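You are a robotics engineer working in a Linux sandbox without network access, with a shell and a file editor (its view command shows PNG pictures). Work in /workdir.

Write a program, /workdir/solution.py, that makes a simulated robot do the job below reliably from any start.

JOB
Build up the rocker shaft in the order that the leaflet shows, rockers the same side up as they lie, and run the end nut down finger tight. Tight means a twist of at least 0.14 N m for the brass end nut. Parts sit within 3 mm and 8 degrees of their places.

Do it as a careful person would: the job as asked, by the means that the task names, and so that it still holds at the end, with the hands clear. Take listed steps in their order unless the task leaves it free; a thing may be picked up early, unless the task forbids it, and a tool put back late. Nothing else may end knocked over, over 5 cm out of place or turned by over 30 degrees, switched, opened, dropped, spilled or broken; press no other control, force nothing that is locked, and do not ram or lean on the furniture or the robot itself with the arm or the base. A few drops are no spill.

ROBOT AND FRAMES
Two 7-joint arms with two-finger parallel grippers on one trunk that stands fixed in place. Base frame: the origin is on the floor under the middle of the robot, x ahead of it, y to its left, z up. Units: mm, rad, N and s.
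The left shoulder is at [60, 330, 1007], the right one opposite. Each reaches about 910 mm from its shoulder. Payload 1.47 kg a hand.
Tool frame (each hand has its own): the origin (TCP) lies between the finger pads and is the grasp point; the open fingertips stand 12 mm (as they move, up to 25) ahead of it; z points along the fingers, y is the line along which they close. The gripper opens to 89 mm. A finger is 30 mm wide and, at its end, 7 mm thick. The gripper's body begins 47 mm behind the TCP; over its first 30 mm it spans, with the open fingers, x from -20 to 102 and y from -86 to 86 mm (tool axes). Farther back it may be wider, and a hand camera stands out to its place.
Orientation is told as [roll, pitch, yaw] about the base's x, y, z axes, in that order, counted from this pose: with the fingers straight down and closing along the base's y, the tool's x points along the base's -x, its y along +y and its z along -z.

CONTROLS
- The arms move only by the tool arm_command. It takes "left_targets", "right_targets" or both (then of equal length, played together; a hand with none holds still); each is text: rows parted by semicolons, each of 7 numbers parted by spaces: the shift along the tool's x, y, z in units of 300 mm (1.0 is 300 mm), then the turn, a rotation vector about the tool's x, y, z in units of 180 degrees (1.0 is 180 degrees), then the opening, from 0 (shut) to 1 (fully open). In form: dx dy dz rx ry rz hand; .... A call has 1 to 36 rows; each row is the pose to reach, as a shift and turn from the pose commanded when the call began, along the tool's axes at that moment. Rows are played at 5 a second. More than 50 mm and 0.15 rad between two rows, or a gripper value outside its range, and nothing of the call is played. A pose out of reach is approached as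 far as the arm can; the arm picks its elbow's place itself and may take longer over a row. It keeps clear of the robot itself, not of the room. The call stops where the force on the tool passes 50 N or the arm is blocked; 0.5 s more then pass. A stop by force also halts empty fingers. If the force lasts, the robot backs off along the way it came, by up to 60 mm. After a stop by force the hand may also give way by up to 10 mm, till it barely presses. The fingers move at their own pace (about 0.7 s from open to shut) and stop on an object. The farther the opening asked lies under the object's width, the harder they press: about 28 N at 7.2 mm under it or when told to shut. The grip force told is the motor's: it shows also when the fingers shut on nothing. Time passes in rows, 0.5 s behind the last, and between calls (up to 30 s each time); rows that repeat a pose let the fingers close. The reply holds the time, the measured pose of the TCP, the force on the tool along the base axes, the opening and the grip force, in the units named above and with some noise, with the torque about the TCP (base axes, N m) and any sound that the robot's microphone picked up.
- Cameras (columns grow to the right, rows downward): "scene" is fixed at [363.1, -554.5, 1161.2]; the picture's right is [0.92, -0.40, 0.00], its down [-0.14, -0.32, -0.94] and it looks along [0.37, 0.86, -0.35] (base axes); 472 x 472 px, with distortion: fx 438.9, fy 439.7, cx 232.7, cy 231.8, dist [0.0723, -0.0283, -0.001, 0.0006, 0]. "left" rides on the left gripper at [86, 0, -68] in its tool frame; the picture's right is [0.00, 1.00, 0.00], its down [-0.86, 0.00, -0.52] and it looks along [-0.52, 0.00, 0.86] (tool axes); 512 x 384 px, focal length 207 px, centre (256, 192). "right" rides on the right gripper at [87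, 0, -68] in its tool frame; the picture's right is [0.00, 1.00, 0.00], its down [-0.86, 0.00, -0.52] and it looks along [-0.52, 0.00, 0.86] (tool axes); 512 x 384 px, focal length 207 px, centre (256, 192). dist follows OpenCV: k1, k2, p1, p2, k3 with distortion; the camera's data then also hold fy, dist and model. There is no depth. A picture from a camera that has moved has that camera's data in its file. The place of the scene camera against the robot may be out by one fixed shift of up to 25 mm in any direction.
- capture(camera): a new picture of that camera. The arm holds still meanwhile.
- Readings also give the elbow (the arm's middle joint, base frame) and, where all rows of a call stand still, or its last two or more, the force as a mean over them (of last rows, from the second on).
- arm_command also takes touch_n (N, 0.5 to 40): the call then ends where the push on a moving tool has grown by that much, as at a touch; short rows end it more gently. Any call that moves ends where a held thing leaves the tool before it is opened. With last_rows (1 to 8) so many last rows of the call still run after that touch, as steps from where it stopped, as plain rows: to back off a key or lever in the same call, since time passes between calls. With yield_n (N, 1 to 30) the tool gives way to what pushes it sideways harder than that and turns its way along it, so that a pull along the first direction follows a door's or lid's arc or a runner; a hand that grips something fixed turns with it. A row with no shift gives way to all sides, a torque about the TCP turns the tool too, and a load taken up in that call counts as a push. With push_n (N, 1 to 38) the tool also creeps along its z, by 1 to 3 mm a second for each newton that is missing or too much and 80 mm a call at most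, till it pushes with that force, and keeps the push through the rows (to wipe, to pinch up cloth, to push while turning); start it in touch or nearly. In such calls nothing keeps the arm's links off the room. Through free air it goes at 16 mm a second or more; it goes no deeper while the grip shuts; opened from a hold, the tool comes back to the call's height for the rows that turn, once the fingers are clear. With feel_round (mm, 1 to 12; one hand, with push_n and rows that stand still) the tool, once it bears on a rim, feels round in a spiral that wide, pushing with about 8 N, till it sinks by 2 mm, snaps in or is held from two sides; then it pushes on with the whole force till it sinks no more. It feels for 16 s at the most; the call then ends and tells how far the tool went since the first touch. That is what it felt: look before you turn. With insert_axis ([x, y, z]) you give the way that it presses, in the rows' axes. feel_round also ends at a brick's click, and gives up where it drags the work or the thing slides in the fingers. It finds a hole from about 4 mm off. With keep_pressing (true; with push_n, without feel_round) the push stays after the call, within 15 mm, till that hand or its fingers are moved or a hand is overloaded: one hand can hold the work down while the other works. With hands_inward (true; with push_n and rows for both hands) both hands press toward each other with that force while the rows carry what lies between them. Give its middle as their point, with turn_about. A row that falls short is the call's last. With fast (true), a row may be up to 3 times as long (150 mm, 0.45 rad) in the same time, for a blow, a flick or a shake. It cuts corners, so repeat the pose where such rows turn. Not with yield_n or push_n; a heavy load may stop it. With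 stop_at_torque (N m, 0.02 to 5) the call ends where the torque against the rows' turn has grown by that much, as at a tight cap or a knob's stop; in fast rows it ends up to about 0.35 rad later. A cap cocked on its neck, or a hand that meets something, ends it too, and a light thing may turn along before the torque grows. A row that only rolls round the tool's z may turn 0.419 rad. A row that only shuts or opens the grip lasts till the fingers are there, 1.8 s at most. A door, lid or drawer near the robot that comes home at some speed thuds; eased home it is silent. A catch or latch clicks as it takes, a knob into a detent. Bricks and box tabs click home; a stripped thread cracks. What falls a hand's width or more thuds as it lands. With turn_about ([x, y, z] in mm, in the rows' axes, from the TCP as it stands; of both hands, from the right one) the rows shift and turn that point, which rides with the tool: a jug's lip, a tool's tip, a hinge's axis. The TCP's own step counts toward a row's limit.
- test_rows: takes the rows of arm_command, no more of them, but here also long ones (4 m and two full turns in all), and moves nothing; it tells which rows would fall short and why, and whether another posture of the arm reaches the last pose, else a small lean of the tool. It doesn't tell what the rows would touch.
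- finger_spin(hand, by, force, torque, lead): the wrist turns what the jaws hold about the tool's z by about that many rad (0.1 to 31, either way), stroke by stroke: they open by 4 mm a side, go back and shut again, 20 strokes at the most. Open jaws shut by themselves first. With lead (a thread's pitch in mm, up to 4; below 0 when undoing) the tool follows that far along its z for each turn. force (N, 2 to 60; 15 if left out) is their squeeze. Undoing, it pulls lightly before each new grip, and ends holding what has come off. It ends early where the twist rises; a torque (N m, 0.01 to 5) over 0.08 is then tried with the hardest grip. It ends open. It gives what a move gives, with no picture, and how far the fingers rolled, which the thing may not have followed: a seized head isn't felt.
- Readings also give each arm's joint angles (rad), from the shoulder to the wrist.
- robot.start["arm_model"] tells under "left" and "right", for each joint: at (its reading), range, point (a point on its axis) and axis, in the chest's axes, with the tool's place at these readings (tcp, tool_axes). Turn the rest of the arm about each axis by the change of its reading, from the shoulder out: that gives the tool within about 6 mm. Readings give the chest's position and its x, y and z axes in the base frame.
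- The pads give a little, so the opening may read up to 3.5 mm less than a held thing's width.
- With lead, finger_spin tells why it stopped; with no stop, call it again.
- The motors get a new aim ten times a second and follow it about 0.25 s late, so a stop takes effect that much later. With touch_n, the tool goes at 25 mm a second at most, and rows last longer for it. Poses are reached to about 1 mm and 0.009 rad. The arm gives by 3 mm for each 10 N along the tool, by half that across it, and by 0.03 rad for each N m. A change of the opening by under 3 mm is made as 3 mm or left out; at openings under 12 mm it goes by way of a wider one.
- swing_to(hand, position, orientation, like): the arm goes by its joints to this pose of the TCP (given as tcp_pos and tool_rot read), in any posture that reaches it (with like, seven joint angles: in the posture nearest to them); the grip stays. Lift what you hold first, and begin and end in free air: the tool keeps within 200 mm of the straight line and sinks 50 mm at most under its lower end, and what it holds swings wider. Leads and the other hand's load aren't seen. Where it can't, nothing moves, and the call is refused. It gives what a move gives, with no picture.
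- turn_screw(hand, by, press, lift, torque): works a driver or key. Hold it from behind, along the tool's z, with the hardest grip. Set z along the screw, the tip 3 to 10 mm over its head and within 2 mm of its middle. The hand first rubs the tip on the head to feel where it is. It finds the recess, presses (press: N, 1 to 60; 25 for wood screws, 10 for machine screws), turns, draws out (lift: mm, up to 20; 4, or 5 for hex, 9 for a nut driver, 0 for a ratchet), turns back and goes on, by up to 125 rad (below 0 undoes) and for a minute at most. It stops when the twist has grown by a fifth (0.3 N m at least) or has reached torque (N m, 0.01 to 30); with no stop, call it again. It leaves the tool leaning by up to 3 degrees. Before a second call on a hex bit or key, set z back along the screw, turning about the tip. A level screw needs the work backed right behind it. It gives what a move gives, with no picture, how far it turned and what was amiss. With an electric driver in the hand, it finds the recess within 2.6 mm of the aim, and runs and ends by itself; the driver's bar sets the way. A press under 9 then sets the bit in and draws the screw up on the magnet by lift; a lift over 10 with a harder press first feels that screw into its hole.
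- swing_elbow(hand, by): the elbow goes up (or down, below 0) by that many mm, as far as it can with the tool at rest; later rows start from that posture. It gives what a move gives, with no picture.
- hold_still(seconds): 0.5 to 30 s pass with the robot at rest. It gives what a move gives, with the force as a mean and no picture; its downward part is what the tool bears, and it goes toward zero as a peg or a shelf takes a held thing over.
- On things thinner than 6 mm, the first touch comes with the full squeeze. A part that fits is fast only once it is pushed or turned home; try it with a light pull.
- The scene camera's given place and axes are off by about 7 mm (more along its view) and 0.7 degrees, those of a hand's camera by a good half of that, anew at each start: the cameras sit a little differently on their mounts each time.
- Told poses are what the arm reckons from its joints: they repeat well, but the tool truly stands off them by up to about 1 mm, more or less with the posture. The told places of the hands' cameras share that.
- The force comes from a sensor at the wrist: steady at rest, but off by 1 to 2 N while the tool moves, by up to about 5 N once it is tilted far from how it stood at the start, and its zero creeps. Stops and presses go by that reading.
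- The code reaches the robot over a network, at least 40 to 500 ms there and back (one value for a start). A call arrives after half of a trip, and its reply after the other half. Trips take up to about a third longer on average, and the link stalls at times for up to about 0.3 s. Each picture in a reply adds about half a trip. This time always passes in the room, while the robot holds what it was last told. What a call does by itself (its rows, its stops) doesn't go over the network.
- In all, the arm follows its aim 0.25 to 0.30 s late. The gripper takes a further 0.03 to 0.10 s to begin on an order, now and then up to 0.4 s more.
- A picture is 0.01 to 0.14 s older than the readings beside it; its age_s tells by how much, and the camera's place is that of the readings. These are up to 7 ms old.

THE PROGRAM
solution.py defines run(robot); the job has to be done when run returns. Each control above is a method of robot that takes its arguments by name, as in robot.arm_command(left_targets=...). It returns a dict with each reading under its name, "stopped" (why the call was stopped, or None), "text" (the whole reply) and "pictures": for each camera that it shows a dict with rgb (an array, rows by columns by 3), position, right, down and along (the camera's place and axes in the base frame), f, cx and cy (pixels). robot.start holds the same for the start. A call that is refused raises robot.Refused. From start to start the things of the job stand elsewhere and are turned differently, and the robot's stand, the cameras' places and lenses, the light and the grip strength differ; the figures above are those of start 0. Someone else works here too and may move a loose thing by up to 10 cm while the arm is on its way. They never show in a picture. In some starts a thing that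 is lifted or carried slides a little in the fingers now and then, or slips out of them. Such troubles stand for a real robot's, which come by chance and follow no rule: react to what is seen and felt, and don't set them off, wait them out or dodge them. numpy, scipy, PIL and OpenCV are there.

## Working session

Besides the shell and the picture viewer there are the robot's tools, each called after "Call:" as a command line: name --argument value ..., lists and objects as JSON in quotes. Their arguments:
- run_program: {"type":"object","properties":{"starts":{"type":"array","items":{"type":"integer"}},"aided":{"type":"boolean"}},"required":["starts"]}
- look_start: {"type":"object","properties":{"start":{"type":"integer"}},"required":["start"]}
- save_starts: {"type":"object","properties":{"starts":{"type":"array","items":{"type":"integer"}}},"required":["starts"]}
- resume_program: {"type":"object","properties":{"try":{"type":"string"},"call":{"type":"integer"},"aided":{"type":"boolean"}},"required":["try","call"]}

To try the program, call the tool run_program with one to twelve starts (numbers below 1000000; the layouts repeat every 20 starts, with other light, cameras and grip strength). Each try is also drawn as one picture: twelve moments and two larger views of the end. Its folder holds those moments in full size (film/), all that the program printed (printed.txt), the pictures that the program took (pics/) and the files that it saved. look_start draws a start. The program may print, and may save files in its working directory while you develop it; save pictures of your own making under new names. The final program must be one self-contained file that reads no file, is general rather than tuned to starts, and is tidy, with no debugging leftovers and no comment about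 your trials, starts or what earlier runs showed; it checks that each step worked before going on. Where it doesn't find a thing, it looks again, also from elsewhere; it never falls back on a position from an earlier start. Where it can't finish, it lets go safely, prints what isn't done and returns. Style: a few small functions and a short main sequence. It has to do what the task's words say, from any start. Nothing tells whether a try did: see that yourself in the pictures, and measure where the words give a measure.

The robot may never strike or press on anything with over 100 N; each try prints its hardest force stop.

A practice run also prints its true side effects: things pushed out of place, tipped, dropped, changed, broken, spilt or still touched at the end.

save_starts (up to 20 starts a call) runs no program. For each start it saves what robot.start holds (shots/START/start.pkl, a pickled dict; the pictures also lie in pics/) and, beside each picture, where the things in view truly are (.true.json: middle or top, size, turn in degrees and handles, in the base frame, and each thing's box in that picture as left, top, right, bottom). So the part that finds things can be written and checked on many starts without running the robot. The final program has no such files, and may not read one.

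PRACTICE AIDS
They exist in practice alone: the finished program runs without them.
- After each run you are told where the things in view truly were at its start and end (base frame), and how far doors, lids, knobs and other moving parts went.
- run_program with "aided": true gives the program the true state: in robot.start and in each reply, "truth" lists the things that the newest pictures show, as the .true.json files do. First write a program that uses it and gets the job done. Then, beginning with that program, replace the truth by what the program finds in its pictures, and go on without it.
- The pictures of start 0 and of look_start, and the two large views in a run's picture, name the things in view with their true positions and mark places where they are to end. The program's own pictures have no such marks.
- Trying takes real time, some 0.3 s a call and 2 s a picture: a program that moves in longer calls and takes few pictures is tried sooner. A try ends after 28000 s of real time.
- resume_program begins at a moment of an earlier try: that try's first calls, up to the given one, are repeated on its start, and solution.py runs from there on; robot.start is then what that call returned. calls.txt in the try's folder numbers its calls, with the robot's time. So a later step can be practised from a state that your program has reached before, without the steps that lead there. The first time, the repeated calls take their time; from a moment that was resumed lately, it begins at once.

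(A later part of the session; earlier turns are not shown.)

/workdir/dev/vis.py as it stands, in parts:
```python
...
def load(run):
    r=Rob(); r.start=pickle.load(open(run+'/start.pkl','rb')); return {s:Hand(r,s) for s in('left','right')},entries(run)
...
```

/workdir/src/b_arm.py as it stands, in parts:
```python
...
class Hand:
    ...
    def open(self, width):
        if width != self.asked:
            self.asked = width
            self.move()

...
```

```bash
cd /workdir; cat src/e_steps.py
```

```text
# ---------------------------------------------------------------- looking round

def park(bench, hand):
    """Draws a hand back in front of its shoulder."""
    if np.linalg.norm(hand.pos - hand.home) > 20:
        travel(bench, hand, hand.rest)


def go(bench, hand, joints):
    """Brings one arm to a posture with the other one out of its way."""
    for other in bench.hands:
        if other is not hand:
            park(bench, other)
    travel(bench, hand, joints)


def find_work(hands):
    """Looks ahead with both hands till the stand and its board are found."""
    for inward, lean in ((40, 30), (10, 30), (60, 10), (20, 0), (40, 20)):
        for hand in hands:
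            hand.swing(hand.posture(hand.home, -inward * hand.outward, lean))
        views = [hand.look() for hand in hands]
        stand = find_stand(views)
        board = stand and find_board(views, stand)
        if board:
            bench = Bench(hands, stand, board)
            with suppress(Trouble):
                measure_stand(bench)
                return bench
            withdraw(bench)
    raise Trouble("the stand was not found")


def follow_stand(bench, view):
    """Takes note where the view shows that the stand has been moved; tells whether it has."""
    old = bench.stand
    for new in search(view, "stand", grid_round(old.pos, 200, 4)):
        turn = wrap(new.heading - old.heading, 90)
        if new.distance(old) > 9 or abs(turn) > 4:
            bench.stand = replace(new, heading=old.heading + turn)
            bench.aims.clear()
    return bench.stand is not old


def survey(bench, hand, attempt):
    """Looks over the hand's side of the board, from another place at each attempt."""
    lookouts = [(-75, 240, 248), (-140, 200, 240), (-100, 320, 200)]
    joints = [hand.posture(bench.board.at(x, y * hand.outward, z), bench.board.heading - 90 * hand.outward, 5)
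              for x, y, z in np.roll(lookouts, -attempt, 0)]
    go(bench, hand, next((found for found in joints if found is not None), None))
    hand.open(hand.FULL_OPENING)
    view = hand.look()
    follow_stand(bench, view)
    bench.seen = ([part for part in bench.seen if bench.side_of(part) is not hand]
                  + [part for part in find_parts(view, bench) if bench.side_of(part) is hand])


def look_down_on(bench, grip, seat):
    """Goes over a seat, the open fingers on both sides of the shaft, and takes a picture."""
    hand = grip.hand
    go(bench, hand, gate_to(bench, grip, seat))
    hand.open(grip.width + 20)
    pos, axes = grip.pose(seat)
    hand.move(pos + HOVER * UP, axes)
    return hand.look()


def back_off(hand):
    """Draws the hand away from the shaft."""
    back = hand.axes[:, 0] * [1, 1, 0]
    hand.move(hand.pos + 100 * back / np.linalg.norm(back))


def measure_stand(bench):
    """Sets the stand's place, height and heading right from a close look with each hand."""
    fits = []
    for hand in bench.hands:
        grip = Grip(hand, 0, (0, 0), 60, LEAN)
        view = look_down_on(bench, grip, seat_for(bench, grip, "collar"))
        back_off(hand)
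        view.hide(bench.stand.solids()[1:])
        fits.append(best_fit([view], [bench.stand], (3, 3, 3, 1)))
        if fits[-1].score < bench.stand.kind.match:
            raise Trouble("the stand is not where it was")
    pos = np.mean([fit.pos for fit in fits], 0)
    bench.stand = Thing("stand", pos, np.mean([fit.heading for fit in fits]))
    bench.board = replace(bench.board, pos=np.r_[bench.board.pos[:2], pos[2]])
    bench.aims = {(hand, LEAN): (fit.pos - pos) * [1, 1, 0] for hand, fit in zip(bench.hands, fits)}
    print("STAND", [(fit.pos, fit.heading, fit.score) for fit in fits])


def take_aim(bench, grip, name):
    """Looks at the shaft just as the hand looks at a loose part, so that its errors cancel."""
    view = look_down_on(bench, grip, seat_for(bench, grip, name))
    back_off(grip.hand)
    if bench.fitted:
        top = read_seat(view, bench, bench.stack()[-1])
    else:
        top = next(iter(search(view, "stand", grid_round(bench.stand.pos, 160, 4))), None)
    if top is None:
        raise Trouble("the shaft is not where it was")
    bench.aims[grip.hand, grip.lean] = (top.pos - bench.stand.pos) * [1, 1, 0]
    print("AIM", bench.aims[grip.hand, grip.lean], top.score)


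# ---------------------------------------------------------------- taking parts

def let_go(hand, width):
    hand.grip = None
    hand.open(width)
    hand.move(hand.pos + HOVER * UP)


def close_on(grip, part):
    """Comes down round a part, feeling for anything in the way; tells whether it is held then."""
    hand = grip.hand
    pos, axes = grip.pose(part)
    hand.open(grip.width + grip.play)
    hand.move(pos + 35 * UP, axes)
    for _ in range(2):
        if hand.move(pos, axes, step=4, touch_n=5) or hand.pos[2] < pos[2] + (3 if grip.carries else 7):
            hand.open(0)
            miss = hand.pos - pos
            ahead = miss @ toward(part.heading + grip.heading)
            hand.grip = replace(grip, slack=(grip.slack[0] + ahead, grip.slack[1] + miss[2]))
            hand.load = part
            break
    if not hand.holds():
        let_go(hand, grip.width + grip.play)
    return hand.holds()


def look_closely(bench, part, grip, hover):
    """Brings the open hand over a loose part; returns the part as it is seen from there."""
    go(bench, grip.hand, hover)
    grip.hand.open(grip.width + grip.play)
    found = locate(grip.hand.look(), part)
    bench.forget(part)
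    if found is None:
        raise Trouble(f"the {part.name} is not where it was")
    print("FOUND", found.name, found.pos, found.heading, found.score, grip.heading, grip.lean, grip.play, grip.slack)
    bench.seen.append(found)
    return found


def pick_up(bench, part, grip):
    if not close_on(grip, part):
        raise Trouble(f"the {part.name} did not come between the fingers")
    bench.forget(part)
    grip.hand.move(grip.hand.pos + HOVER * UP)
    grip.hand.check_hold()


def lay_down(bench, hand):
    """Sets the held part down on a clear place of the board."""
    grip = hand.grip
    plan = free_place(bench, grip, hand.load, hand.joints)
    place, hover = plan or (hand.load, grip.hover(hand.load, bench.relief(), hand.joints))
    travel(bench, hand, hover)
    pos, axes = grip.pose(place)
    hand.move(pos + 30 * UP, axes)
    hand.move(pos - 3 * UP, axes, step=3, touch_n=4)
    let_go(hand, grip.width + grip.play)
    bench.seen.append(place)


def empty_hands(bench):
    for hand in bench.hands:
        with suppress(Trouble):
            if hand.holds():
                lay_down(bench, hand)
        if hand.grip and not hand.holds():
            hand.grip = None
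            hand.open(45)


def withdraw(bench):
    empty_hands(bench)
    for hand in bench.hands:
        with suppress(Trouble):
            park(bench, hand)


def fetch(bench, name, attempt):
    """Picks up a part of this kind, ready for the shaft; returns the hand that holds it."""
    sides = {bench.side_of(part) for part in bench.loose(name)}
    for hand in bench.hands:
        if hand in sides or not sides or attempt > 1:
            survey(bench, hand, attempt)
    for _ in range(5):
        part, grip, hover = choose(bench, name)
        if grip.carries and (grip.hand, grip.lean) not in bench.aims:
            take_aim(bench, grip, name)
        part = look_closely(bench, part, grip, hover)
        if grip.hover(part, bench.relief(part), hover) is not None:
            pick_up(bench, part, grip)
            if grip.carries:
                return grip.hand
            lay_down(bench, grip.hand)
    raise Trouble(f"the {name} lies awkwardly")


# ---------------------------------------------------------------- fitting parts

def bring_over_shaft(bench, hand):
    """Holds the part just over the shaft's end; returns its seat as this hand sees it."""
    grip = replace(hand.grip, slack=(0, 0))
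    seat = seat_for(bench, grip, hand.load.name)
    travel(bench, hand, seat and gate_to(bench, grip, seat))
    if follow_stand(bench, hand.look()):
        raise Trouble("the stand has been moved")
    seat = replace(seat, pos=seat.pos + bench.aims[hand, grip.lean])
    hand.move(*hand.grip.pose(bench.over_shaft(seat)))
    return seat


def slide_on(bench, hand, seat):
    """Feels the held part onto the shaft and carries it down; tells whether it got to its seat."""
    def level():
        return hand.pos[2] - low[2] + bottom

    def sink(to, **options):
        hand.move(np.r_[aim, low[2] + to - bottom], axes, **options)

    low, axes = hand.grip.pose(seat)
    aim, bottom = low[:2], seat.pos[2] - bench.stand.pos[2]
    for radius in (4, 6, 8):
        if hand.holds() and level() > SHOULDER - 6:
            sink(max(bottom, SHOULDER - 16), step=2.5, touch_n=3)
        if hand.holds() and level() > SHOULDER - 6:
            hand.feel_down(radius)
            aim = hand.pos[:2]
    for _ in range(3):
        if hand.holds() and bottom + 1.5 < level() <= SHOULDER - 6:
            sink(bottom + 0.5, step=6, touch_n=8)
    return level() < min(bottom + 8, SHOULDER - 9)


def lift_off(bench, hand, seat):
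    """Draws the held part back up and off the shaft; tells whether it came."""
    pos, axes = hand.grip.pose(bench.over_shaft(seat))
    for _ in range(3):
        if hand.holds() and hand.move(np.r_[hand.pos[:2], pos[2] + 8], axes, step=6, touch_n=8):
            back_off(hand)
            return True
    return False


def inspect(bench, grip, seat):
    """Lets go at the seat and looks down on it; returns the part as it sits there, if it does."""
    hand = grip.hand
    hand.grip = None
    hand.open(grip.width + 14)
    pos, axes = grip.pose(seat)
    if hand.pos[2] > pos[2] + HOVER:
        hand.move(pos + HOVER * UP, axes, step=6, touch_n=6)
    else:
        hand.move(np.r_[hand.pos[:2], pos[2] + HOVER], axes)
    part = read_seat(hand.look(), bench, seat)
    back_off(hand)
    if part:
        print("SEATED", part.name, part.pos - seat.pos, part.heading - seat.heading, part.score)
    return part


def misturn(bench, part):
    return wrap(bench.stand.heading - part.heading) if part.kind.period else 0.0


def straighten(bench, part):
    """Takes the top part by its hub and turns it toward its heading; returns it as it sits then."""
    turned = replace(part, heading=part.heading + np.clip(misturn(bench, part), -40, 40))
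    for grip in grips(bench, part, [LEAN], [14]):
        if not grip.point[1] and all(gate_to(bench, grip, seat) is not None for seat in (part, turned)):
            part = read_seat(look_down_on(bench, grip, part), bench, part) or part
            turned = replace(part, heading=part.heading + np.clip(misturn(bench, part), -40, 40))
            if close_on(grip, part):
                pos, axes = grip.hand.grip.pose(turned)
                grip.hand.move(pos + 0.5 * UP, axes)
            return inspect(bench, grip, turned) or part
    return part


def fit_part(bench, hand):
    """Puts the held part on the shaft, turned as the leaflet shows."""
    grip, name = hand.grip, hand.load.name
    seat = bring_over_shaft(bench, hand)
    seated = slide_on(bench, hand, seat)
    if not seated and lift_off(bench, hand, seat):
        del bench.aims[hand, LEAN]
        raise Trouble(f"the {name} did not go down the shaft")
    part = inspect(bench, grip, seat)
    if part:
        bench.aims[hand, LEAN] += (part.pos - seat.pos) / 2
    elif not seated:
        raise Trouble(f"the {name} fell beside the shaft")
    for _ in range(8):
        if part and abs(misturn(bench, part)) > 4.5:
            part = straighten(bench, part)


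def run_down(hand, seat):
    """Sets the held nut on the thread and turns it down; tells whether it has come up tight."""
    low, axes = hand.grip.pose(seat)
    hand.move(low + 4 * UP, axes, step=1.5, touch_n=3)
    rise = hand.pos[2] - low[2]
    print("TOUCH", hand.pos - low)
    for _ in range(8):
        if hand.width < hand.grip.width - 3 or rise > SHAFT_TOP - SHOULDER + 2.3:
            break
        rolled, tight = hand.screw(10)
        rise -= THREAD_PITCH * rolled / (2 * np.pi)
        print("SPIN rolled", rolled, tight, rise, hand.pos - low, hand.width)
        if tight:
            return rise < 4
        hand.move(low + max(rise, 0.5) * UP)
    return False


def fit_nut(bench, hand):
    """Runs the held nut down finger tight."""
    grip = hand.grip
    seat = bring_over_shaft(bench, hand)
    if not run_down(hand, seat):
        hand.open(0)
        if lift_off(bench, hand, seat):
            raise Trouble("the nut did not take the thread")
        inspect(bench, grip, seat)
        raise Trouble("the nut is not tight")
    if not inspect(bench, grip, seat):
        raise Trouble("the nut is not on the shaft")


def add_part(bench, name):
    """Fetches the next part and fits it, trying anew where that goes wrong."""
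    for attempt in range(10):
        try:
            (fit_nut if name == "nut" else fit_part)(bench, fetch(bench, name, attempt))
            bench.fitted.append(name)
            return
        except Trouble as trouble:
            print(f"{trouble}; trying again")
            empty_hands(bench)
    raise Trouble(f"the {name} could not be fitted")


def run(robot):
    bench = None
    try:
        bench = find_work([Hand(robot, side) for side in ("left", "right")])
        for name in ORDER:
            add_part(bench, name)
        print("The rocker shaft is built up and its nut is tight.")
    except (Trouble, robot.Refused) as trouble:
        left = ORDER[len(bench.fitted):] if bench else ORDER
        print(f"Not done: {trouble}. Still to be fitted: {', '.join(left)}.")
    if bench:
        withdraw(bench)
```

```bash
cd /workdir; for f in dev/rec.py dev/chaos.py dev/summ.py dev/res.py dev/x1.py dev/show.py dev/u19.py dev/u13.py; do echo "### $f"; cat $f; done; ls runs | tr '\n' ' '; ls shots | tr '\n' ' '; du -sh runs; df -h /workdir | tail -1
```

```text
### dev/rec.py
# ---- recorder
import pickle, sys, traceback
class Recorder:
    def __init__(s): s.log=[]; s.truth=None; s.n=0; s.t=0
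    def bind(s, robot): s.robot=robot; s.start=robot.start; s.Refused=robot.Refused; s.last=robot.start; s.truth=robot.start.get('truth'); pickle.dump(robot.start,open('start.pkl','wb')); return s
    def __getattr__(s, name):
        def call(**kw):
            s.n+=1
            who='>'.join(f.name for f in traceback.extract_stack()[:-1] if f.name not in('call','run','<module>','real_run','move','look','fit_part','_run_module_as_main','_run_code'))[-60:]
            try: r=getattr(s.robot,name)(**kw)
            except s.Refused as e:
                print('   #%d %s REFUSED %s'%(s.n,who,e)); raise
            if r.get('truth') is not None: s.truth=r['truth']
            if name=='capture':
                fr=sys._getframe(2); loc={k:(v.name,v.pos,v.heading) for k,v in fr.f_locals.items() if isinstance(v,Thing)}
                b=fr.f_locals.get('bench')
                s.log.append(dict(n=s.n,who=who,side=kw['camera'],pic={k:v for k,v in r['pictures'][kw['camera']].items() if k!='rgb'},read={k:v for k,v in s.last.items() if k not in('pictures','truth','text')},truth=r.get('truth'),things=loc,fitted=list(b.fitted) if b else []))
                pickle.dump(s.log,open('log.pkl','wb')); print('   #%d %s picture'%(s.n,who))
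            else:
                s.last=r; side=kw.get('hand') or ('left' if 'left_targets' in kw else 'right')
                snd=[l for l in r['text'].split('\n') if 'heard' in l]
                print('   #%d t%.0f %s %s %s p%s w%.1f F%s q%s %s %s'%(s.n,r['t'],who,side[0],name[:5],np.round(r[side+'_tcp_pos'],1).tolist(),r[side+'_width'],np.round(r[side+'_wrist_force'],1).tolist(),np.round(r[side+'_joint angles'],1).tolist(),r['stopped'] or '',snd or ''))
            return r
        return call
REC=Recorder()
real_run=run
def run(robot):
    try: real_run(REC.bind(robot))
    except Exception: traceback.print_exc(file=sys.stdout)
    print('end t',REC.last['t'],' '*2500)
### dev/chaos.py
# ---- emulated mishaps
RNG=np.random.default_rng(int(time.time()*1000)%100000) if 'time' in globals() else np.random.default_rng()
def drop_towards(hand,goal,share):
    """open the fingers on the way to goal"""
    start=hand.pos.copy(); d=goal-start; w=hand.grip.width
    n=max(2,int(np.linalg.norm(d)/30)+1); k=int(share*n); fr=hand.axes
    rows=[[*(fr.T@d*(i+1)/n/300),0,0,0,0 if i<k else (w+16)/89] for i in range(n)]
    hand.read(REC.arm_command(**{hand.side+'_targets':'; '.join(' '.join('%.5f'%v for v in r) for r in rows)}))
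    hand.asked=w+16; hand.open(0); hand.look()
    print('CHAOS dropped',hand.load.name,(start+share*d).round(),[(t['name'][:5],t['centre'],t['yaw'],t['tilt']) for t in REC.truth if 'leaf' not in t['name'] and hand.load.name.split()[0] in t['name'].replace('alloy','').replace('end','')])
COUNT=Counter()
_bos=bring_over_shaft
def bring_over_shaft(bench,hand):
    key=len(bench.fitted); COUNT[key]+=1; r=RNG.random() if COUNT[key]==1 else 1
    if r<PCHAOS[0]:
        grip=replace(hand.grip,slack=(0,0)); seat=seat_for(bench,grip,hand.load.name); gate=gate_to(bench,grip,seat)
        if RNG.random()<0.5:
            travel(bench,hand,gate); seat=replace(seat,pos=seat.pos+bench.aims[hand,grip.lean])
            drop_towards(hand,hand.grip.pose(bench.over_shaft(seat))[0],RNG.random()*0.8)
            return seat
        if hand.load.name!='nut':
            drop_towards(hand,hand.chain.forward(gate)[0],RNG.random()); hand.check_hold()
    return _bos(bench,hand)
_so=slide_on
def slide_on(bench,hand,seat):
    if COUNT[len(bench.fitted)]==1 and hand.holds() and RNG.random()<PCHAOS[1]:
        pos,axes=hand.grip.pose(replace(bench.over_shaft(seat),heading=seat.heading+RNG.uniform(-25,25)))
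        hand.move(pos-8*UP,axes,step=2,touch_n=3); hand.open(hand.grip.width+14); hand.open(0); print('CHAOS released at top')
    return _so(bench,hand,seat)
_co=close_on
def close_on(grip,part):
    if grip.carries and part.pos[2]<770 and RNG.random()<PCHAOS[2]:
        lean=grip.lean+RNG.uniform(6,16)*(1 if grip.lean==0 else -1); print('CHAOS tilted',part.name,round(lean-grip.lean))
        ok=_co(replace(grip,lean=lean),part)
        if ok:
            h=grip.hand; h.grip=replace(h.grip,lean=grip.lean); h.move(h.pos+25*UP); h.move(h.pos,grip.pose(part)[1]); h.move(h.pos-10*UP)
        return ok
    return _co(grip,part)
PCHAOS=(0.25,0.2,0.15)
### dev/summ.py
import sys,re
for run in sys.argv[1:]:
    L=open(run+'/printed.txt').read().split('\n'); out=[]; n=0
    for l in L:
        m=re.match(r'   #(\d+)',l)
        if m:
            n=int(m[1])
            if 'feel_down' in l: out.append('F')
            if 'REFUSED' in l: out.append('R')
            if 'left the tool' in l: out.append('\n    #%d LOST %s'%(n,l.split()[2][-40:]+' '+re.search(r'p\[.*?\]',l)[0]))
            continue
        l=re.sub(r'np.float64|array','',l); l=re.sub(r'(\d\.\d)\d+',r'\1',l); l=re.sub(r' +',' ',l).strip()
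        if not l or l.startswith('FOUND') or l.startswith('File') or l.startswith('~') or l.startswith('^'): continue
        if l.startswith('SEATED'):
            h=float(l.split(']')[1].split()[0]); out.append('%s:%.0f'%(l.split()[1][:3],(h+180)%360-180))
        elif l.startswith('SPIN'): out.append('spin'+(re.search(r'rolled[^|]*',l) or [''])[0][6:70])
        else: out.append('\n    #%d %s |'%(n,l[:200]))
    print(run,' '.join(out))
### dev/res.py
# ---- resume bootstrap
exec(open('/workdir/dev/data.py').read())
def boot(robot, run, fitted):
    real=robot.start; run='/workdir/runs/'+run
    REC.bind(robot); REC.start=pickle.load(open(run+'/start.pkl','rb'))
    hands=[Hand(REC,s) for s in('left','right')]
    L=entries(run)
    stand=Thing('stand',np.array([685,160,751.5])); board=Thing('board',np.array([735,156,751.5]))
    if 'left_tcp_pos' not in real or 'right_tcp_pos' not in real: real=robot.hold_still(seconds=0.5)
    for h in hands:
        e=[e for e in L if e['side']==h.side][0]; h.read(e['read'])
        View(dict(e['pic'],rgb=rgb(e)),h).learn_wood(stand.pos)
        h.read(real); h.asked=h.width
    REC.last=real
    b=Bench(hands,stand,board); b.fitted=ORDER[:fitted]
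    return b,hands
def truth(tag,zmin=990):
    print('TRUTH',tag,[(t['name'][:9],t['centre'],t['yaw'],t['tilt']) for t in REC.truth if t['centre'][2]>zmin and 'leaf' not in t['name']])
def run(robot):
    try: experiment(robot)
    except Exception: traceback.print_exc(file=sys.stdout)
    print('end t',REC.last['t'],' '*2500)
### dev/x1.py
def experiment(robot):
    b,H=boot(robot,'013_start14',12); h=H[0]
    b.aims[h,0]=np.array([0.,0.8,0])
    add_part(b,'nut')
    truth('end')
### dev/show.py
exec(open('dev/u3.py').read().split("if __name__")[0])
# usage: run n1 n2 ...  : pictures with colour maps
ims=[]
for spec in sys.argv[1:]:
    run,ns=spec.split(':'); hands,L=load('runs/'+run); set_wood(hands,L)
    for n in ns.split(','):
        e=min(L,key=lambda e:abs(e['n']-int(n.rstrip('c')))); v=view_of(hands,e)
        T=[Thing(*t) for k,t in e['things'].items()]
        print(run,e['n'],e['who'],[(t.name,t.pos,round(t.heading)) for t in T],[(t['name'][:5],t['centre'],t['yaw'],t['tilt']) for t in e['truth'] or [] if t['tilt']>3 and 'leaf' not in t['name']])
        ims.append(draw(v,T,1))
        if n.endswith('c'): ims.append(paint(v))
sheet(ims,min(4,len(ims)),'v/a.png')
### dev/u19.py
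# offline planning over the whole job with the standard layout
exec(open('dev/vis.py').read())
hands,L=load('runs/013_start14'); H=[hands['left'],hands['right']]
b=Bench(H,STAND,BRD)
T=[t for t in true_things(pickle.load(open('runs/013_start14/start.pkl','rb'))['truth']) if t.name!='stand']
b.seen=[replace(t,score=1) for t in T]
for h in H:
    h.joints=h.rest; h.width=89
    def sw(q,h=h):
        print(h.chain.forward(q)[0].round(),'q7 %.1f'%q[6],end=' '); h.joints=q; return True
    h.swing=sw; h.check_hold=lambda:None
for name in ORDER:
    t0=time.time()
    for p in sorted((p for p in b.loose() if p.name==name),key=lambda p:p.pos[0]):
        plan=carrying_grip(b,p,b.relief(p))
        if plan: break
    g,hover=plan; h=g.hand; print(name[:5],h.side[0],g.heading,g.play,end=': '); h.grip=None; travel(b,h,hover); b.forget(p); h.grip=g; h.width=g.width; print('|',end=' ')
    travel(b,h,gate_to(b,g,seat_for(b,g,name))); b.fitted.append(name); print('%.1fs'%(time.time()-t0))
### dev/u13.py
exec(open('dev/vis.py').read())
for run in sorted(glob.glob(sys.argv[1])):
    hands,L=load(run)
    V=[view_of(hands,e) for e in L if 'find_work' in e['who']][:2]
    st=find_stand(V); b=find_board(V,st)
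    out=[]
    for e in L:
        if 'bring_over' in e['who']:
            t=[t for t in e['truth'] if t['centre'][2]>1015]
            if t: out.append('%s %d/%d'%(t[0]['name'][:3],wrap(t[0]['yaw']+90) if t[0]['name'][:3] in('bla','blu','all') else 0,t[0]['tilt']))
    print(run[-7:],st.pos-STAND.pos,b.pos-BRD.pos,'%.1f %.2f'%(b.heading,b.score),' '.join(out))
002_start0 003_start12 004_start12 005_start12 005_start3 006_start0 006_start1 006_start2 006_start3 006_start4 006_start5 007_start12 007_start23 007_start3 007_start32 008_start0 008_start3 009_start10 009_start11 009_start12 009_start13 009_start6 009_start7 009_start8 009_start9 010_start8 011_start8 012_start14 012_start15 012_start16 012_start17 013_start12 013_start14 013_start15 013_start16 013_start17 013_start3 014_start14 015_start14 016_start14 017_start0 017_start1 017_start2 017_start4 017_start5 017_start6 0 1 10 11 12 13 14 15 16 17 18 19 2 3 4 5 6 7 8 9 690M	runs
/dev/vda        252G  2.1G   80G   3% /
```

```bash
cd /workdir; ls shots/0 shots/0/pics; python - <<'E'
from PIL import Image
import glob,json
ims=[]
for s in range(20):
    j=json.load(open(glob.glob(f'shots/{s}/pics/*scene.true.json')[0]))
    if s==0: print(str(j)[:1500])
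E
```

```text
shots/0:
pics
start.pkl

shots/0/pics:
000_left.json
000_left.png
000_left.true.json
000_right.json
000_right.png
000_right.true.json
000_scene.json
000_scene.png
000_scene.true.json
{'time_s': 0.0, 'things': [{'name': 'black exhaust rocker', 'centre': [692.0, 406.0, 760.0], 'size': [67.0, 29.0, 16.0], 'yaw': -82.0, 'tilt': 0, 'foot_top_z': [752.0, 768.0], 'box': [185, 233, 203, 246]}, {'name': 'alloy pedestal', 'centre': [700.0, 304.0, 762.0], 'size': [54.0, 48.0, 20.0], 'yaw': -86.0, 'tilt': 0, 'foot_top_z': [752.0, 772.0], 'box': [198, 246, 222, 263]}, {'name': 'blue inlet rocker', 'centre': [767.0, -109.0, 760.0], 'size': [67.0, 29.0, 16.0], 'yaw': -85.0, 'tilt': 0, 'foot_top_z': [752.0, 768.0], 'box': [328, 332, 367, 361]}, {'name': 'yellow spacer spring', 'centre': [620.0, -20.0, 767.0], 'size': [25.0, 25.0, 30.0], 'yaw': -90.0, 'tilt': 0, 'foot_top_z': [752.0, 782.0], 'box': [231, 321, 246, 344]}, {'name': 'black exhaust rocker', 'centre': [621.0, 410.0, 760.0], 'size': [67.0, 29.0, 16.0], 'yaw': -96.0, 'tilt': 0, 'foot_top_z': [752.0, 768.0], 'box': [159, 237, 172, 251]}, {'name': 'alloy pedestal', 'centre': [780.0, 311.0, 762.0], 'size': [54.0, 48.0, 20.0], 'yaw': -95.0, 'tilt': 0, 'foot_top_z': [752.0, 772.0], 'box': [236, 241, 253, 256]}, {'name': 'blue inlet rocker', 'centre': [691.0, -105.0, 760.0], 'size': [67.0, 29.0, 16.0], 'yaw': -98.0, 'tilt': 0, 'foot_top_z': [752.0, 768.0], 'box': [288, 340, 318, 373]}, {'name': 'yellow spacer spring', 'centre': [690.0, -20.0, 767.0], 'size': [25.0, 25.0, 30.0], 'yaw': -90.0, 'tilt': 0, 'foot_top_z': [752.0, 782.0], 'box': [270, 312, 285, 334]}, {'name': 'black exhaust rocker', 'centre': [766.0, 410.0,
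```

```bash
cd /workdir; python - <<'E'
from PIL import Image
import glob,json
W=Image.new('RGB',(5*300,4*260))
for s in range(20):
    j=json.load(open(f'shots/{s}/pics/000_scene.true.json'))
    t=[t for t in j['things'] if 'leaf' in t['name']][0]
    b=t['box']; im=Image.open(f'shots/{s}/pics/000_scene.png').convert('RGB').crop((b[0]-5,b[1]-5,b[2]+5,b[3]+5))
    W.paste(im.resize((300,260),Image.LANCZOS),((s%5)*300,(s//5)*260))
    if s<20: print(s,t['centre'],t['yaw'],t['size'],end=' | ')
W.save('v/leaflets.png')
E
```

```text
Traceback (most recent call last):
  File "<stdin>", line 6, in <module>
IndexError: list index out of range
```

View /workdir/v/leaflets.png

```text
The path /workdir/v/leaflets.png does not exist. Please provide a valid path.
```

```bash
cd /workdir; python - <<'E'
import json
for c in ('scene','left','right'):
    j=json.load(open(f'shots/0/pics/000_{c}.true.json'))
    print(c,[t['name'] for t in j['things']], [k for k in j if k!='things'])
E
ls v | head -80 | tr '\n' ' '
```

```text
scene ['black exhaust rocker', 'alloy pedestal', 'blue inlet rocker', 'yellow spacer spring', 'black exhaust rocker', 'alloy pedestal', 'blue inlet rocker', 'yellow spacer spring', 'black exhaust rocker', 'alloy pedestal', 'blue inlet rocker', 'bronze thrust collar', 'brass end nut', 'rocker shaft stand'] ['time_s']
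left ['black exhaust rocker', 'alloy pedestal', 'blue inlet rocker', 'yellow spacer spring', 'black exhaust rocker', 'alloy pedestal', 'blue inlet rocker', 'yellow spacer spring', 'black exhaust rocker', 'alloy pedestal', 'blue inlet rocker', 'bronze thrust collar', 'brass end nut', 'rocker shaft stand'] ['time_s']
right ['black exhaust rocker', 'alloy pedestal', 'blue inlet rocker', 'yellow spacer spring', 'black exhaust rocker', 'alloy pedestal', 'blue inlet rocker', 'yellow spacer spring', 'black exhaust rocker', 'alloy pedestal', 'blue inlet rocker', 'bronze thrust collar', 'brass end nut', 'rocker shaft stand'] ['time_s']
a.png b.png c.png layouts.txt leaf.png scenes0.png scenes1.png 
```

View /workdir/start0/pics/000_scene.png

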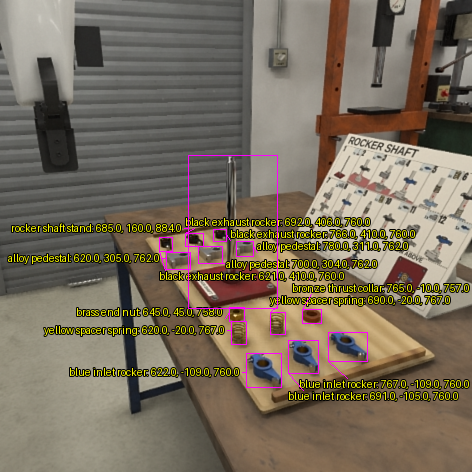

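```bash
cd /workdir; cat v/layouts.txt | head -30 | cut -c1-220; python - <<'E'
from PIL import Image
for n in ('leaf','scenes0','scenes1'): print(Image.open(f'v/{n}.png').size)
E
```

```text
--- 0 [388.6, 252.0, 1075.7] [386.3, -66.6, 1082.9] [-0.1, 0.0, 1007.0] [ 363.1 -554.5 1161.2]
   alloy pedestal [54, 48, 20] [(620, 305, 762, -90), (700, 304, 762, -86), (780, 311, 762, -95)]
   black exhaust  [67, 29, 16] [(621, 410, 760, -96), (692, 406, 760, -82), (766, 410, 760, -94)]
   blue inlet roc [67, 29, 16] [(622, -109, 760, -86), (691, -105, 760, -98), (767, -109, 760, -85)]
   brass end nut [26, 30, 12] [(645, 45, 758, -90)]
   bronze thrust  [31, 31, 10] [(765, -10, 757, -90)]
   rocker shaft s [140, 140, 264] [(685, 160, 884, -90)]
   yellow spacer  [25, 25, 30] [(620, -20, 767, -90), (690, -20, 767, -90)]
--- 1 [482.1, 322.8, 1014.9] [384.1, -75.5, 1122.8] [0.1, -0.2, 1007.2] [ 277.8  838.8 1199.4]
   alloy pedestal [54, 48, 20] [(620, 305, 762, -90), (700, 304, 762, -86), (780, 311, 762, -95)]
   black exhaust  [67, 29, 16] [(621, 410, 760, -96), (692, 405, 760, -82), (766, 410, 760, -94)]
   blue inlet roc [67, 29, 16] [(622, -110, 760, -86), (691, -105, 760, -98), (767, -110, 760, -85)]
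   brass end nut [26, 30, 12] [(645, 45, 758, -90)]
   bronze thrust  [31, 31, 10] [(765, -10, 757, -90)]
   rocker job boa [660, 300, 24] [(735, 160, 752, -90)]
   rocker shaft s [140, 140, 264] [(685, 160, 884, -90)]
   yellow spacer  [25, 25, 30] [(620, -20, 767, -90), (690, -20, 767, -90)]
--- 2 [397.1, 318.2, 1121.4] [451.9, -96.1, 1051.4] [0.0, 0.1, 1007.0] [ 196.8  774.1 1110.3]
   alloy pedestal [54, 48, 20] [(620, 305, 762, -90), (700, 304, 762, -86), (780, 311, 762, -95)]
   black exhaust  [67, 29, 16] [(621, 410, 760, -96), (692, 406, 760, -82), (766, 410, 760, -94)]
   blue inlet roc [67, 29, 16] [(622, -109, 760, -86), (691, -105, 760, -98), (767, -109, 760, -85)]
   brass end nut [26, 30, 12] [(645, 45, 758, -90)]
   bronze thrust  [31, 31, 10] [(765, -10, 757, -90)]
   rocker shaft s [140, 140, 264] [(685, 160, 884, -90)]
   yellow spacer  [25, 25, 30] [(620, -20, 767, -90), (690, -20, 767, -90)]
--- 3 [457.0, 307.5, 1041.9] [401.2, -539.5, 1060.2] [0.1, 0.1, 1007.1] [ 573.3 -998.2 1183.4]
   alloy pedestal [54, 48, 20] [(620, 305, 762, -90), (700, 304, 762, -86), (780, 311, 762, -95)]
   black exhaust  [67, 29, 16] [(621, 410, 760, -96), (692, 405, 760, -82), (766, 410, 760, -94)]
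   blue inlet roc [67, 29, 16] [(622, -110, 760, -86), (691, -105, 760, -98), (767, -110, 760, -85)]
   brass end nut [26, 30, 12] [(645, 45, 758, -90)]
(1212, 1140)
(1888, 1416)
(1888, 1416)
```

View /workdir/v/leaf.png

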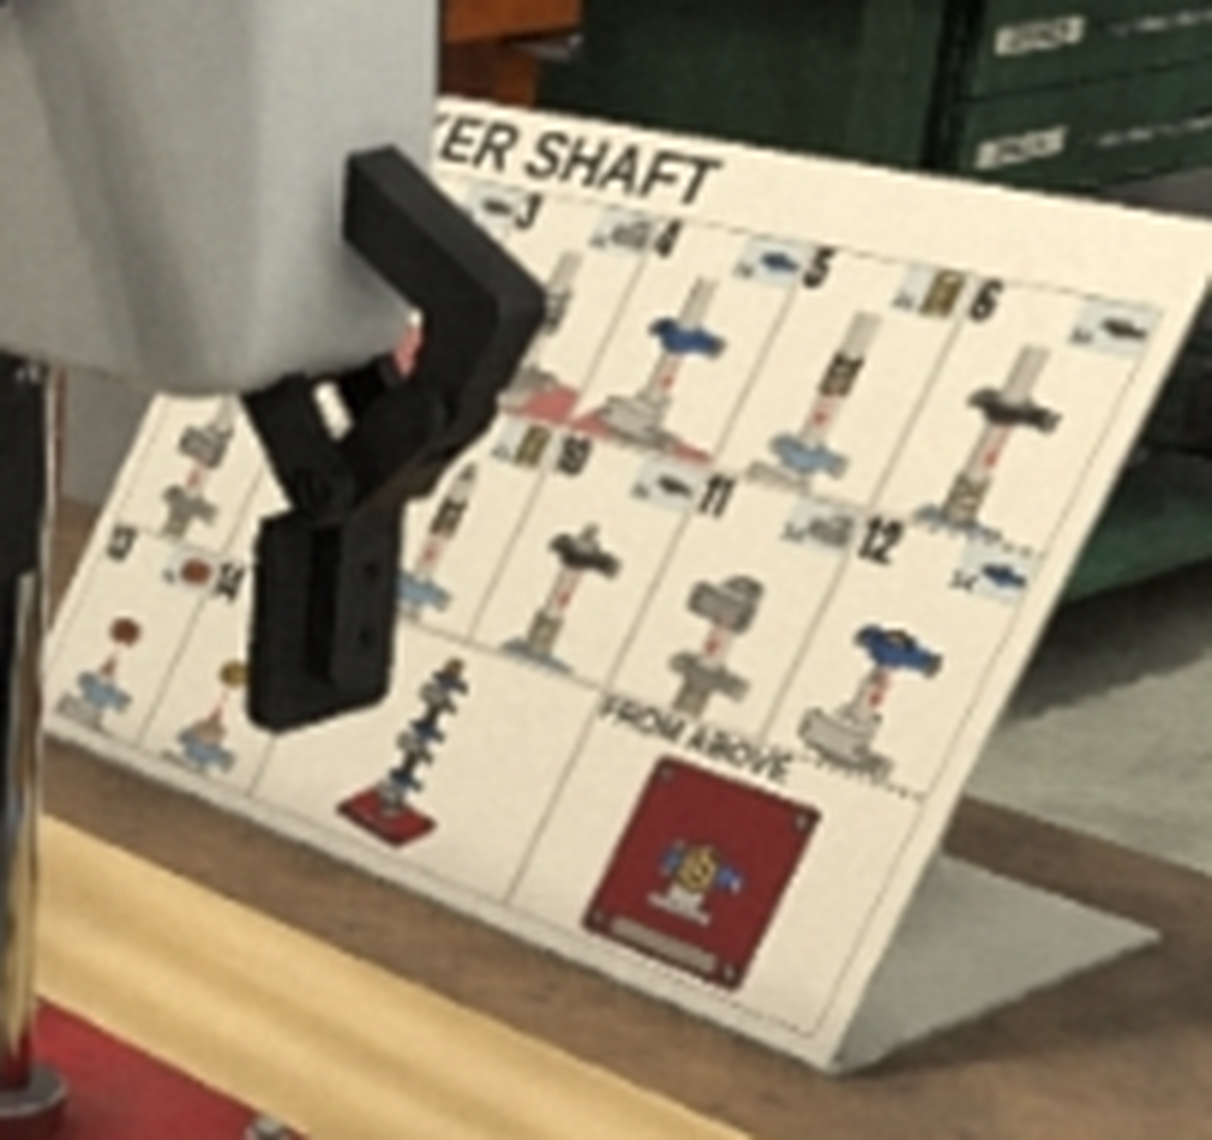

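```bash
cd /workdir; grep -h REFUSED runs/017_*/printed.txt | sed 's/#[0-9]* //' | cut -c1-420 | sort | uniq -c | sort -rn | head -12; for r in runs/017_*; do echo $r; grep -B2 -A3 -m1 REFUSED $r/printed.txt | cut -c1-200; done
```

```text
    248    add_part>fetch>survey>go>travel>swing REFUSED it found no way there; nothing moved
    203    add_part>empty_hands>lay_down>travel>swing REFUSED it found no way there; nothing moved
     36    add_part>bring_over_shaft>bring_over_shaft>travel>swing REFUSED it found no way there; nothing moved
     32    withdraw>park>travel>swing REFUSED it found no way there; nothing moved
     22    withdraw>empty_hands>lay_down>travel>swing REFUSED it found no way there; nothing moved
runs/017_start0
   #200 t397 add_part>fetch>pick_up>close_on l arm_c p[537.6, 208.8, 787.0] w29.2 F[0.4, -0.6, -0.5] q[-0.0, 0.6, -0.2, 2.1, -1.7, -0.7, -2.5]  
   #201 t399 add_part>fetch>pick_up l arm_c p[537.7, 208.4, 877.3] w29.2 F[0.6, -0.4, -0.6] q[0.1, 0.4, -0.2, 2.1, -2.0, -0.8, -2.1]  
   #202 add_part>bring_over_shaft>bring_over_shaft>travel>swing REFUSED it found no way there; nothing moved
   #203 t402 add_part>bring_over_shaft>bring_over_shaft>travel>swing l swing p[366.7, 148.7, 1112.2] w29.2 F[0.7, -0.6, -0.9] q[-0.1, -0.7, -0.0, 2.6, -2.0, -0.8, -2.1]  
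   #204 add_part>bring_over_shaft>bring_over_shaft>travel>swing REFUSED it found no way there; nothing moved
   #205 t404 add_part>bring_over_shaft>bring_over_shaft>travel>swing l swing p[498.1, 208.2, 1051.1] w29.2 F[0.4, -0.4, -1.0] q[-0.0, 0.1, -0.1, 1.9, -2.4, -1.0, -1.5]  
runs/017_start1
runs/017_start2
runs/017_start4
   #52 t97 add_part>fetch>pick_up l arm_c p[668.5, 213.7, 883.6] w27.6 F[-1.2, 0.5, 0.3] q[-0.1, 0.4, 0.2, 1.9, 0.9, 0.7, 1.4]  
   #53 t99 add_part>bring_over_shaft>bring_over_shaft>travel>swing l swing p[468.8, 214.5, 1051.7] w27.6 F[-1.5, 0.8, 0.3] q[0.1, -0.4, -0.1, 2.4, 0.7, 1.0, 1.7]  
   #54 add_part>bring_over_shaft>bring_over_shaft>travel>swing REFUSED it found no way there; nothing moved
   #55 t102 add_part>bring_over_shaft>bring_over_shaft>travel>swing l swing p[628.5, 215.0, 1052.2] w27.6 F[-1.4, 0.5, 0.1] q[0.1, 0.1, -0.1, 1.8, 0.8, 1.0, 1.7]  
   #56 add_part>bring_over_shaft>bring_over_shaft>travel>swing REFUSED it found no way there; nothing moved
   #57 t104 add_part>bring_over_shaft>bring_over_shaft>travel>swing l swing p[471.2, 293.3, 1097.0] w27.6 F[-1.3, -0.5, 0.8] q[-0.1, -0.7, 0.0, 2.6, 0.9, 0.7, 1.4]  
runs/017_start5
runs/017_start6
   #162 t366 add_part>fetch>pick_up l arm_c p[612.4, 261.7, 873.6] w29.6 F[0.2, -0.2, -1.3] q[-0.2, 0.6, 0.1, 1.6, 0.6, 1.3, 0.9]  
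   #163 t368 add_part>bring_over_shaft>bring_over_shaft>travel>swing l swing p[572.0, 261.2, 1053.0] w29.6 F[0.5, -0.6, -1.6] q[-0.2, 0.3, 0.1, 1.5, 0.6, 1.7, 1.1]  
   #164 add_part>bring_over_shaft>bring_over_shaft>travel>swing REFUSED it found no way there; nothing moved
   #165 t371 add_part>bring_over_shaft>bring_over_shaft>travel>swing l swing p[336.3, 240.4, 1011.7] w29.6 F[0.3, -0.4, -1.1] q[-0.1, -0.7, 0.0, 2.6, 0.6, 1.3, 0.9]  
   #166 add_part>bring_over_shaft>bring_over_shaft>travel>swing REFUSED it found no way there; nothing moved
   #167 t374 add_part>bring_over_shaft>bring_over_shaft>travel>swing l swing p[572.3, 261.4, 1052.0] w27.4 F[0.6, -0.3, -1.1] q[-0.2, 0.3, 0.0, 1.5, 0.6, 1.7, 1.1]  
```

```bash
cd /workdir; python dev/summ.py runs/013_* | cut -c1-260; cat dev/vis.py dev/data.py
```

```text
runs/013_start12 
    #15 STAND [(([685.5 , 158.6, 751.0]), (-0.1), (0.5)), (([685.1 , 160.9, 749.6]), (0.1), (0.5))] | F bla:-5 F ped:1 
    #70 the blue rocker is not where it was; trying again | 
    #73 no blue rocker was found within reach; trying again | 
    #80 no blue rocker was found within reach; trying again | 
    #90 the blue rocker is not where it was; trying again | 
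    #97 no blue rocker was found within reach; trying again | 
    #103 no blue rocker was found within reach; trying again | 
    #113 the blue rocker is not where it was; trying again | 
    #120 no blue rocker was found within reach; trying again | 
    #126 no blue rocker was found within reach; trying again | 
    #136 the blue rocker is not where it was; trying again | 
    #136 Traceback (most recent call last): | 
    #136 try: real_run(REC.bind(robot)) | 
    #136 persist(fit_nut if name == "nut" else fit_part, bench, name) | 
    #136 raise Trouble(f"the {name} could not be fitted") | 
    #136 <run_path>.Trouble: the blue rocker could not be fitted | 
    #136 end t 293.4 |
runs/013_start14 
    #15 STAND [(([686.3, 159.4, 751.0]), (-0.4), (0.5)), (([685.4, 161.9, 751.1]), (-0.3), (0.6))] | F bla:-4 
    #53 the pedestal did not come between the fingers; trying again | F ped:0 blu:0 spr:0 F bla:-7 F ped:1 blu:1 spr:0 bla:-2 R R R R R R R R R R R R F ped:0 blu:2 col:0 
    #314 AIM [-0.8 -0.0 0. ] 0.6 | 
    #327 TOUCH [ 0.1 0.2 10.5] | spin: 20.0'] 
    #328 LEVEL [ 0.4 -0.1 3.9] | spin: 16.5'] 
    #329 LEVEL [-0.0 -0.5 0.3] | spin: 4.0'] 
    #330 LEVEL [-0.3 -0.5 -0.0] | nut:53 
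    #336 end t 724.0 |
runs/013_start15 
    #15 STAND [(([686.0, 157.8, 751.5]), (-0.1), (0.5)), (([685.7, 160.4, 751.2]), (-4.5e-14), (0.5))] | F bla:-1 F ped:-1 blu:-0 spr:0 F bla:-1 F ped:-1 blu:0 F spr:0 F bla:0 R R R R R R R R R R R R F ped:1 F blu:-1 col:0 
    #302 AIM [-1.1 0.9 0. ] 0.5 | 
    #315 TOUCH [ 0.0 -0.6 8.5] | spin: 20.0'] 
    #316 LEVEL [ 0.2 -0.9 4.2] | spin: 16.5'] 
    #317 LEVEL [-0.7 -0.5 0.9] | spin: 0.6'] 
    #318 LEVEL [-0.2 -0.8 1.0] | nut:10 
    #324 end t 697.2 |
runs/013_start16 
    #15 STAND [(([685.4, 156.6, 751.3]), (0.0), (0.4)), (([685.0, 159.5, 751.0]), (-0.0), (0.6))] | F bla:-3 F ped:-1 blu:-0 spr:0 bla:-6 F ped:-0 blu:0 spr:0 bla:-2 R R R R R R R R R R R R F 
    #258 the pedestal is not on the shaft; trying again | 
    #265 no pedestal was found within reach; trying again | 
    #271 no pedestal was found within reach; trying again | 
    #277 no pedestal was found within reach; trying again | 
    #283 no pedestal was found within reach; trying again | 
    #289 no pedestal was found within reach; trying again | 
    #295 no pedestal was found within reach; trying again | 
    #301 no pedestal was found within reach; trying again | 
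    #307 no pedestal was found within reach; trying again | 
    #313 no pedestal was found within reach; trying again | 
    #313 Traceback (most recent call last): | 
    #313 try: real_run(REC.bind(robot)) | 
    #313 persist(fit_nut if name == "nut" else fit_part, bench, name) | 
    #313 raise Trouble(f"the {name} could not be fitted") | 
    #313 <run_path>.Trouble: the pedestal could not be fitted | 
    #313 end t 662.2 |
runs/013_start17 
    #15 STAND [(([684.3, 156.8, 749.9]), (0.0), (0.6)), (([685.9, 159.7, 751.4]), (0.4), (0.5))] | F bla:-1 F ped:1 blu:1 spr:0 F bla:-0 ped:-2 F blu:-1 spr:0 bla:-1 R R R R R R R R R R R R ped:1 F blu:0 F col:0 
    #302 AIM [-0.1 2.7 0. ] 0.6 | 
    #315 TOUCH [ 0.0 -0.5 8.6] | spin: 20.0'] 
    #316 LEVEL [ 0.4 -1.0 1.9] | spin: 16.5'] 
    #317 LEVEL [ 0.6 -0.7 -3.6] | nut:5 
    #322 the nut is not tight; trying again | 
    #328 no nut was found within reach; trying again | 
    #334 no nut was found within reach; trying again | 
    #340 no nut was found within reach; trying again | 
    #346 no nut was found within reach; trying again | 
    #352 no nut was found within reach; trying again | 
    #358 no nut was found within reach; trying again | 
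    #364 no nut was found within reach; trying again | 
    #370 no nut was found within reach; trying again | 
    #376 no nut was found within reach; trying again | 
    #376 Traceback (most recent call last): | 
    #376 try: real_run(REC.bind(robot)) | 
    #376 persist(fit_nut if name == "nut" else fit_part, bench, name) | 
    #376 raise Trouble(f"the {name} could not be fitted") | 
    #376 <run_path>.Trouble: the nut could not be fitted | 
    #376 end t 848.9 |
runs/013_start3 
    #15 STAND [(([684.4, 158.6, 752.0]), (0.3), (0.4)), (([684.4, 160.4, 751.1]), (0.3), (0.6))] | bla:-2 F ped:-1 blu:0 spr:0 F bla:-1 ped:0 F blu:-1 spr:0 
    #198 LOST persist>bring_over_shaft>travel>swing p[653.6, 276.0, 1049.5] 
    #200 the black rocker slipped from the fingers; trying again | 
    #205 no black rocker was found within reach; trying again | 
    #232 the black rocker is not on the shaft; trying again | 
    #241 the black rocker is not where it was; trying again | 
    #248 no black rocker was found within reach; trying again | 
    #257 the black rocker is not where it was; trying again | 
    #267 the black rocker is not where it was; trying again | 
    #274 no black rocker was found within reach; trying again | 
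    #280 no black rocker was found within reach; trying again | 
    #286 no black rocker was found within reach; trying again | 
    #286 Traceback (most recent call last): | 
    #286 try: real_run(REC.bind(robot)) | 
    #286 persist(fit_nut if name == "nut" else fit_part, bench, name) | 
    #286 raise Trouble(f"the {name} could not be fitted") | 
    #286 <run_path>.Trouble: the black rocker could not be fitted | 
    #286 end t 526.2 |
import sys,time; sys.path.insert(0,'dev')
from data import *
for f in ('a_head','b_arm','c_see','c2_find','d_plan'): exec(open(f'src/{f}.py').read())
src=open('dev/stub.py').read(); exec(src[src.index('TNAME'):src.index('def find_work')])
np.set_printoptions(precision=2,suppress=True,linewidth=170)
class Rob: pass
def load(run):
    r=Rob(); r.start=pickle.load(open(run+'/start.pkl','rb')); return {s:Hand(r,s) for s in('left','right')},entries(run)
def view_of(hands,e):
    h=hands[e['side']]; h.read(e['read']); return View(dict(e['pic'],rgb=rgb(e)),h)
STAND=Thing('stand',np.array([685,160,752.])); BRD=Thing('board',np.array([735,160,752.]))
def draw(view,things,sc=3,crop=None):
    im=cv2.resize(np.clip(view.rgb*1.3,0,255).astype(np.uint8),None,fx=sc,fy=sc,interpolation=cv2.INTER_CUBIC)
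    for t in things:
        for p in view.project(outline(view,t.solids(True))[0]): cv2.circle(im,tuple(((p+.5)*sc).astype(int)),1,(0,255,0),-1)
    if crop:
        c=np.clip(view.project(things[0].pos+[0,0,8]),crop,[511-crop,383-crop]).astype(int); im=im[(c[1]-crop)*sc:(c[1]+crop)*sc,(c[0]-crop)*sc:(c[0]+crop)*sc]
    return np.rot90(im,2)[...,::-1]
def sheet(ims,cols,fn):
    ims=ims+[ims[0]*0]*(-len(ims)%cols); cv2.imwrite(fn,np.vstack([np.hstack(ims[i:i+cols]) for i in range(0,len(ims),cols)]))
def set_wood(hands,L):
    for e in L:
        if 'survey' in e['who'] and hands[e['side']].wood is None:
            v=view_of(hands,e); g=np.array(list(product(range(-130,131,10),range(-300,301,10),[0])))+BRD.pos; u=v.project(g)
            hands[e['side']].wood=np.median(sample(v.logs,u)[sample(v.free,u)>.9],0)
import pickle,glob,numpy as np,cv2,os
def entries(run):
    L=pickle.load(open(run+'/log.pkl','rb'))
    files=[f for f in sorted(glob.glob(run+'/pics/*.png'),key=lambda f:int(os.path.basename(f).split('_')[0])) if not os.path.basename(f).startswith('000')]
    for e,f in zip(L,files):
        assert e['side'] in f
        e['file']=f; e['run']=run
    return L[:len(files)]
def rgb(e): return cv2.imread(e['file'])[...,::-1].copy()
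```

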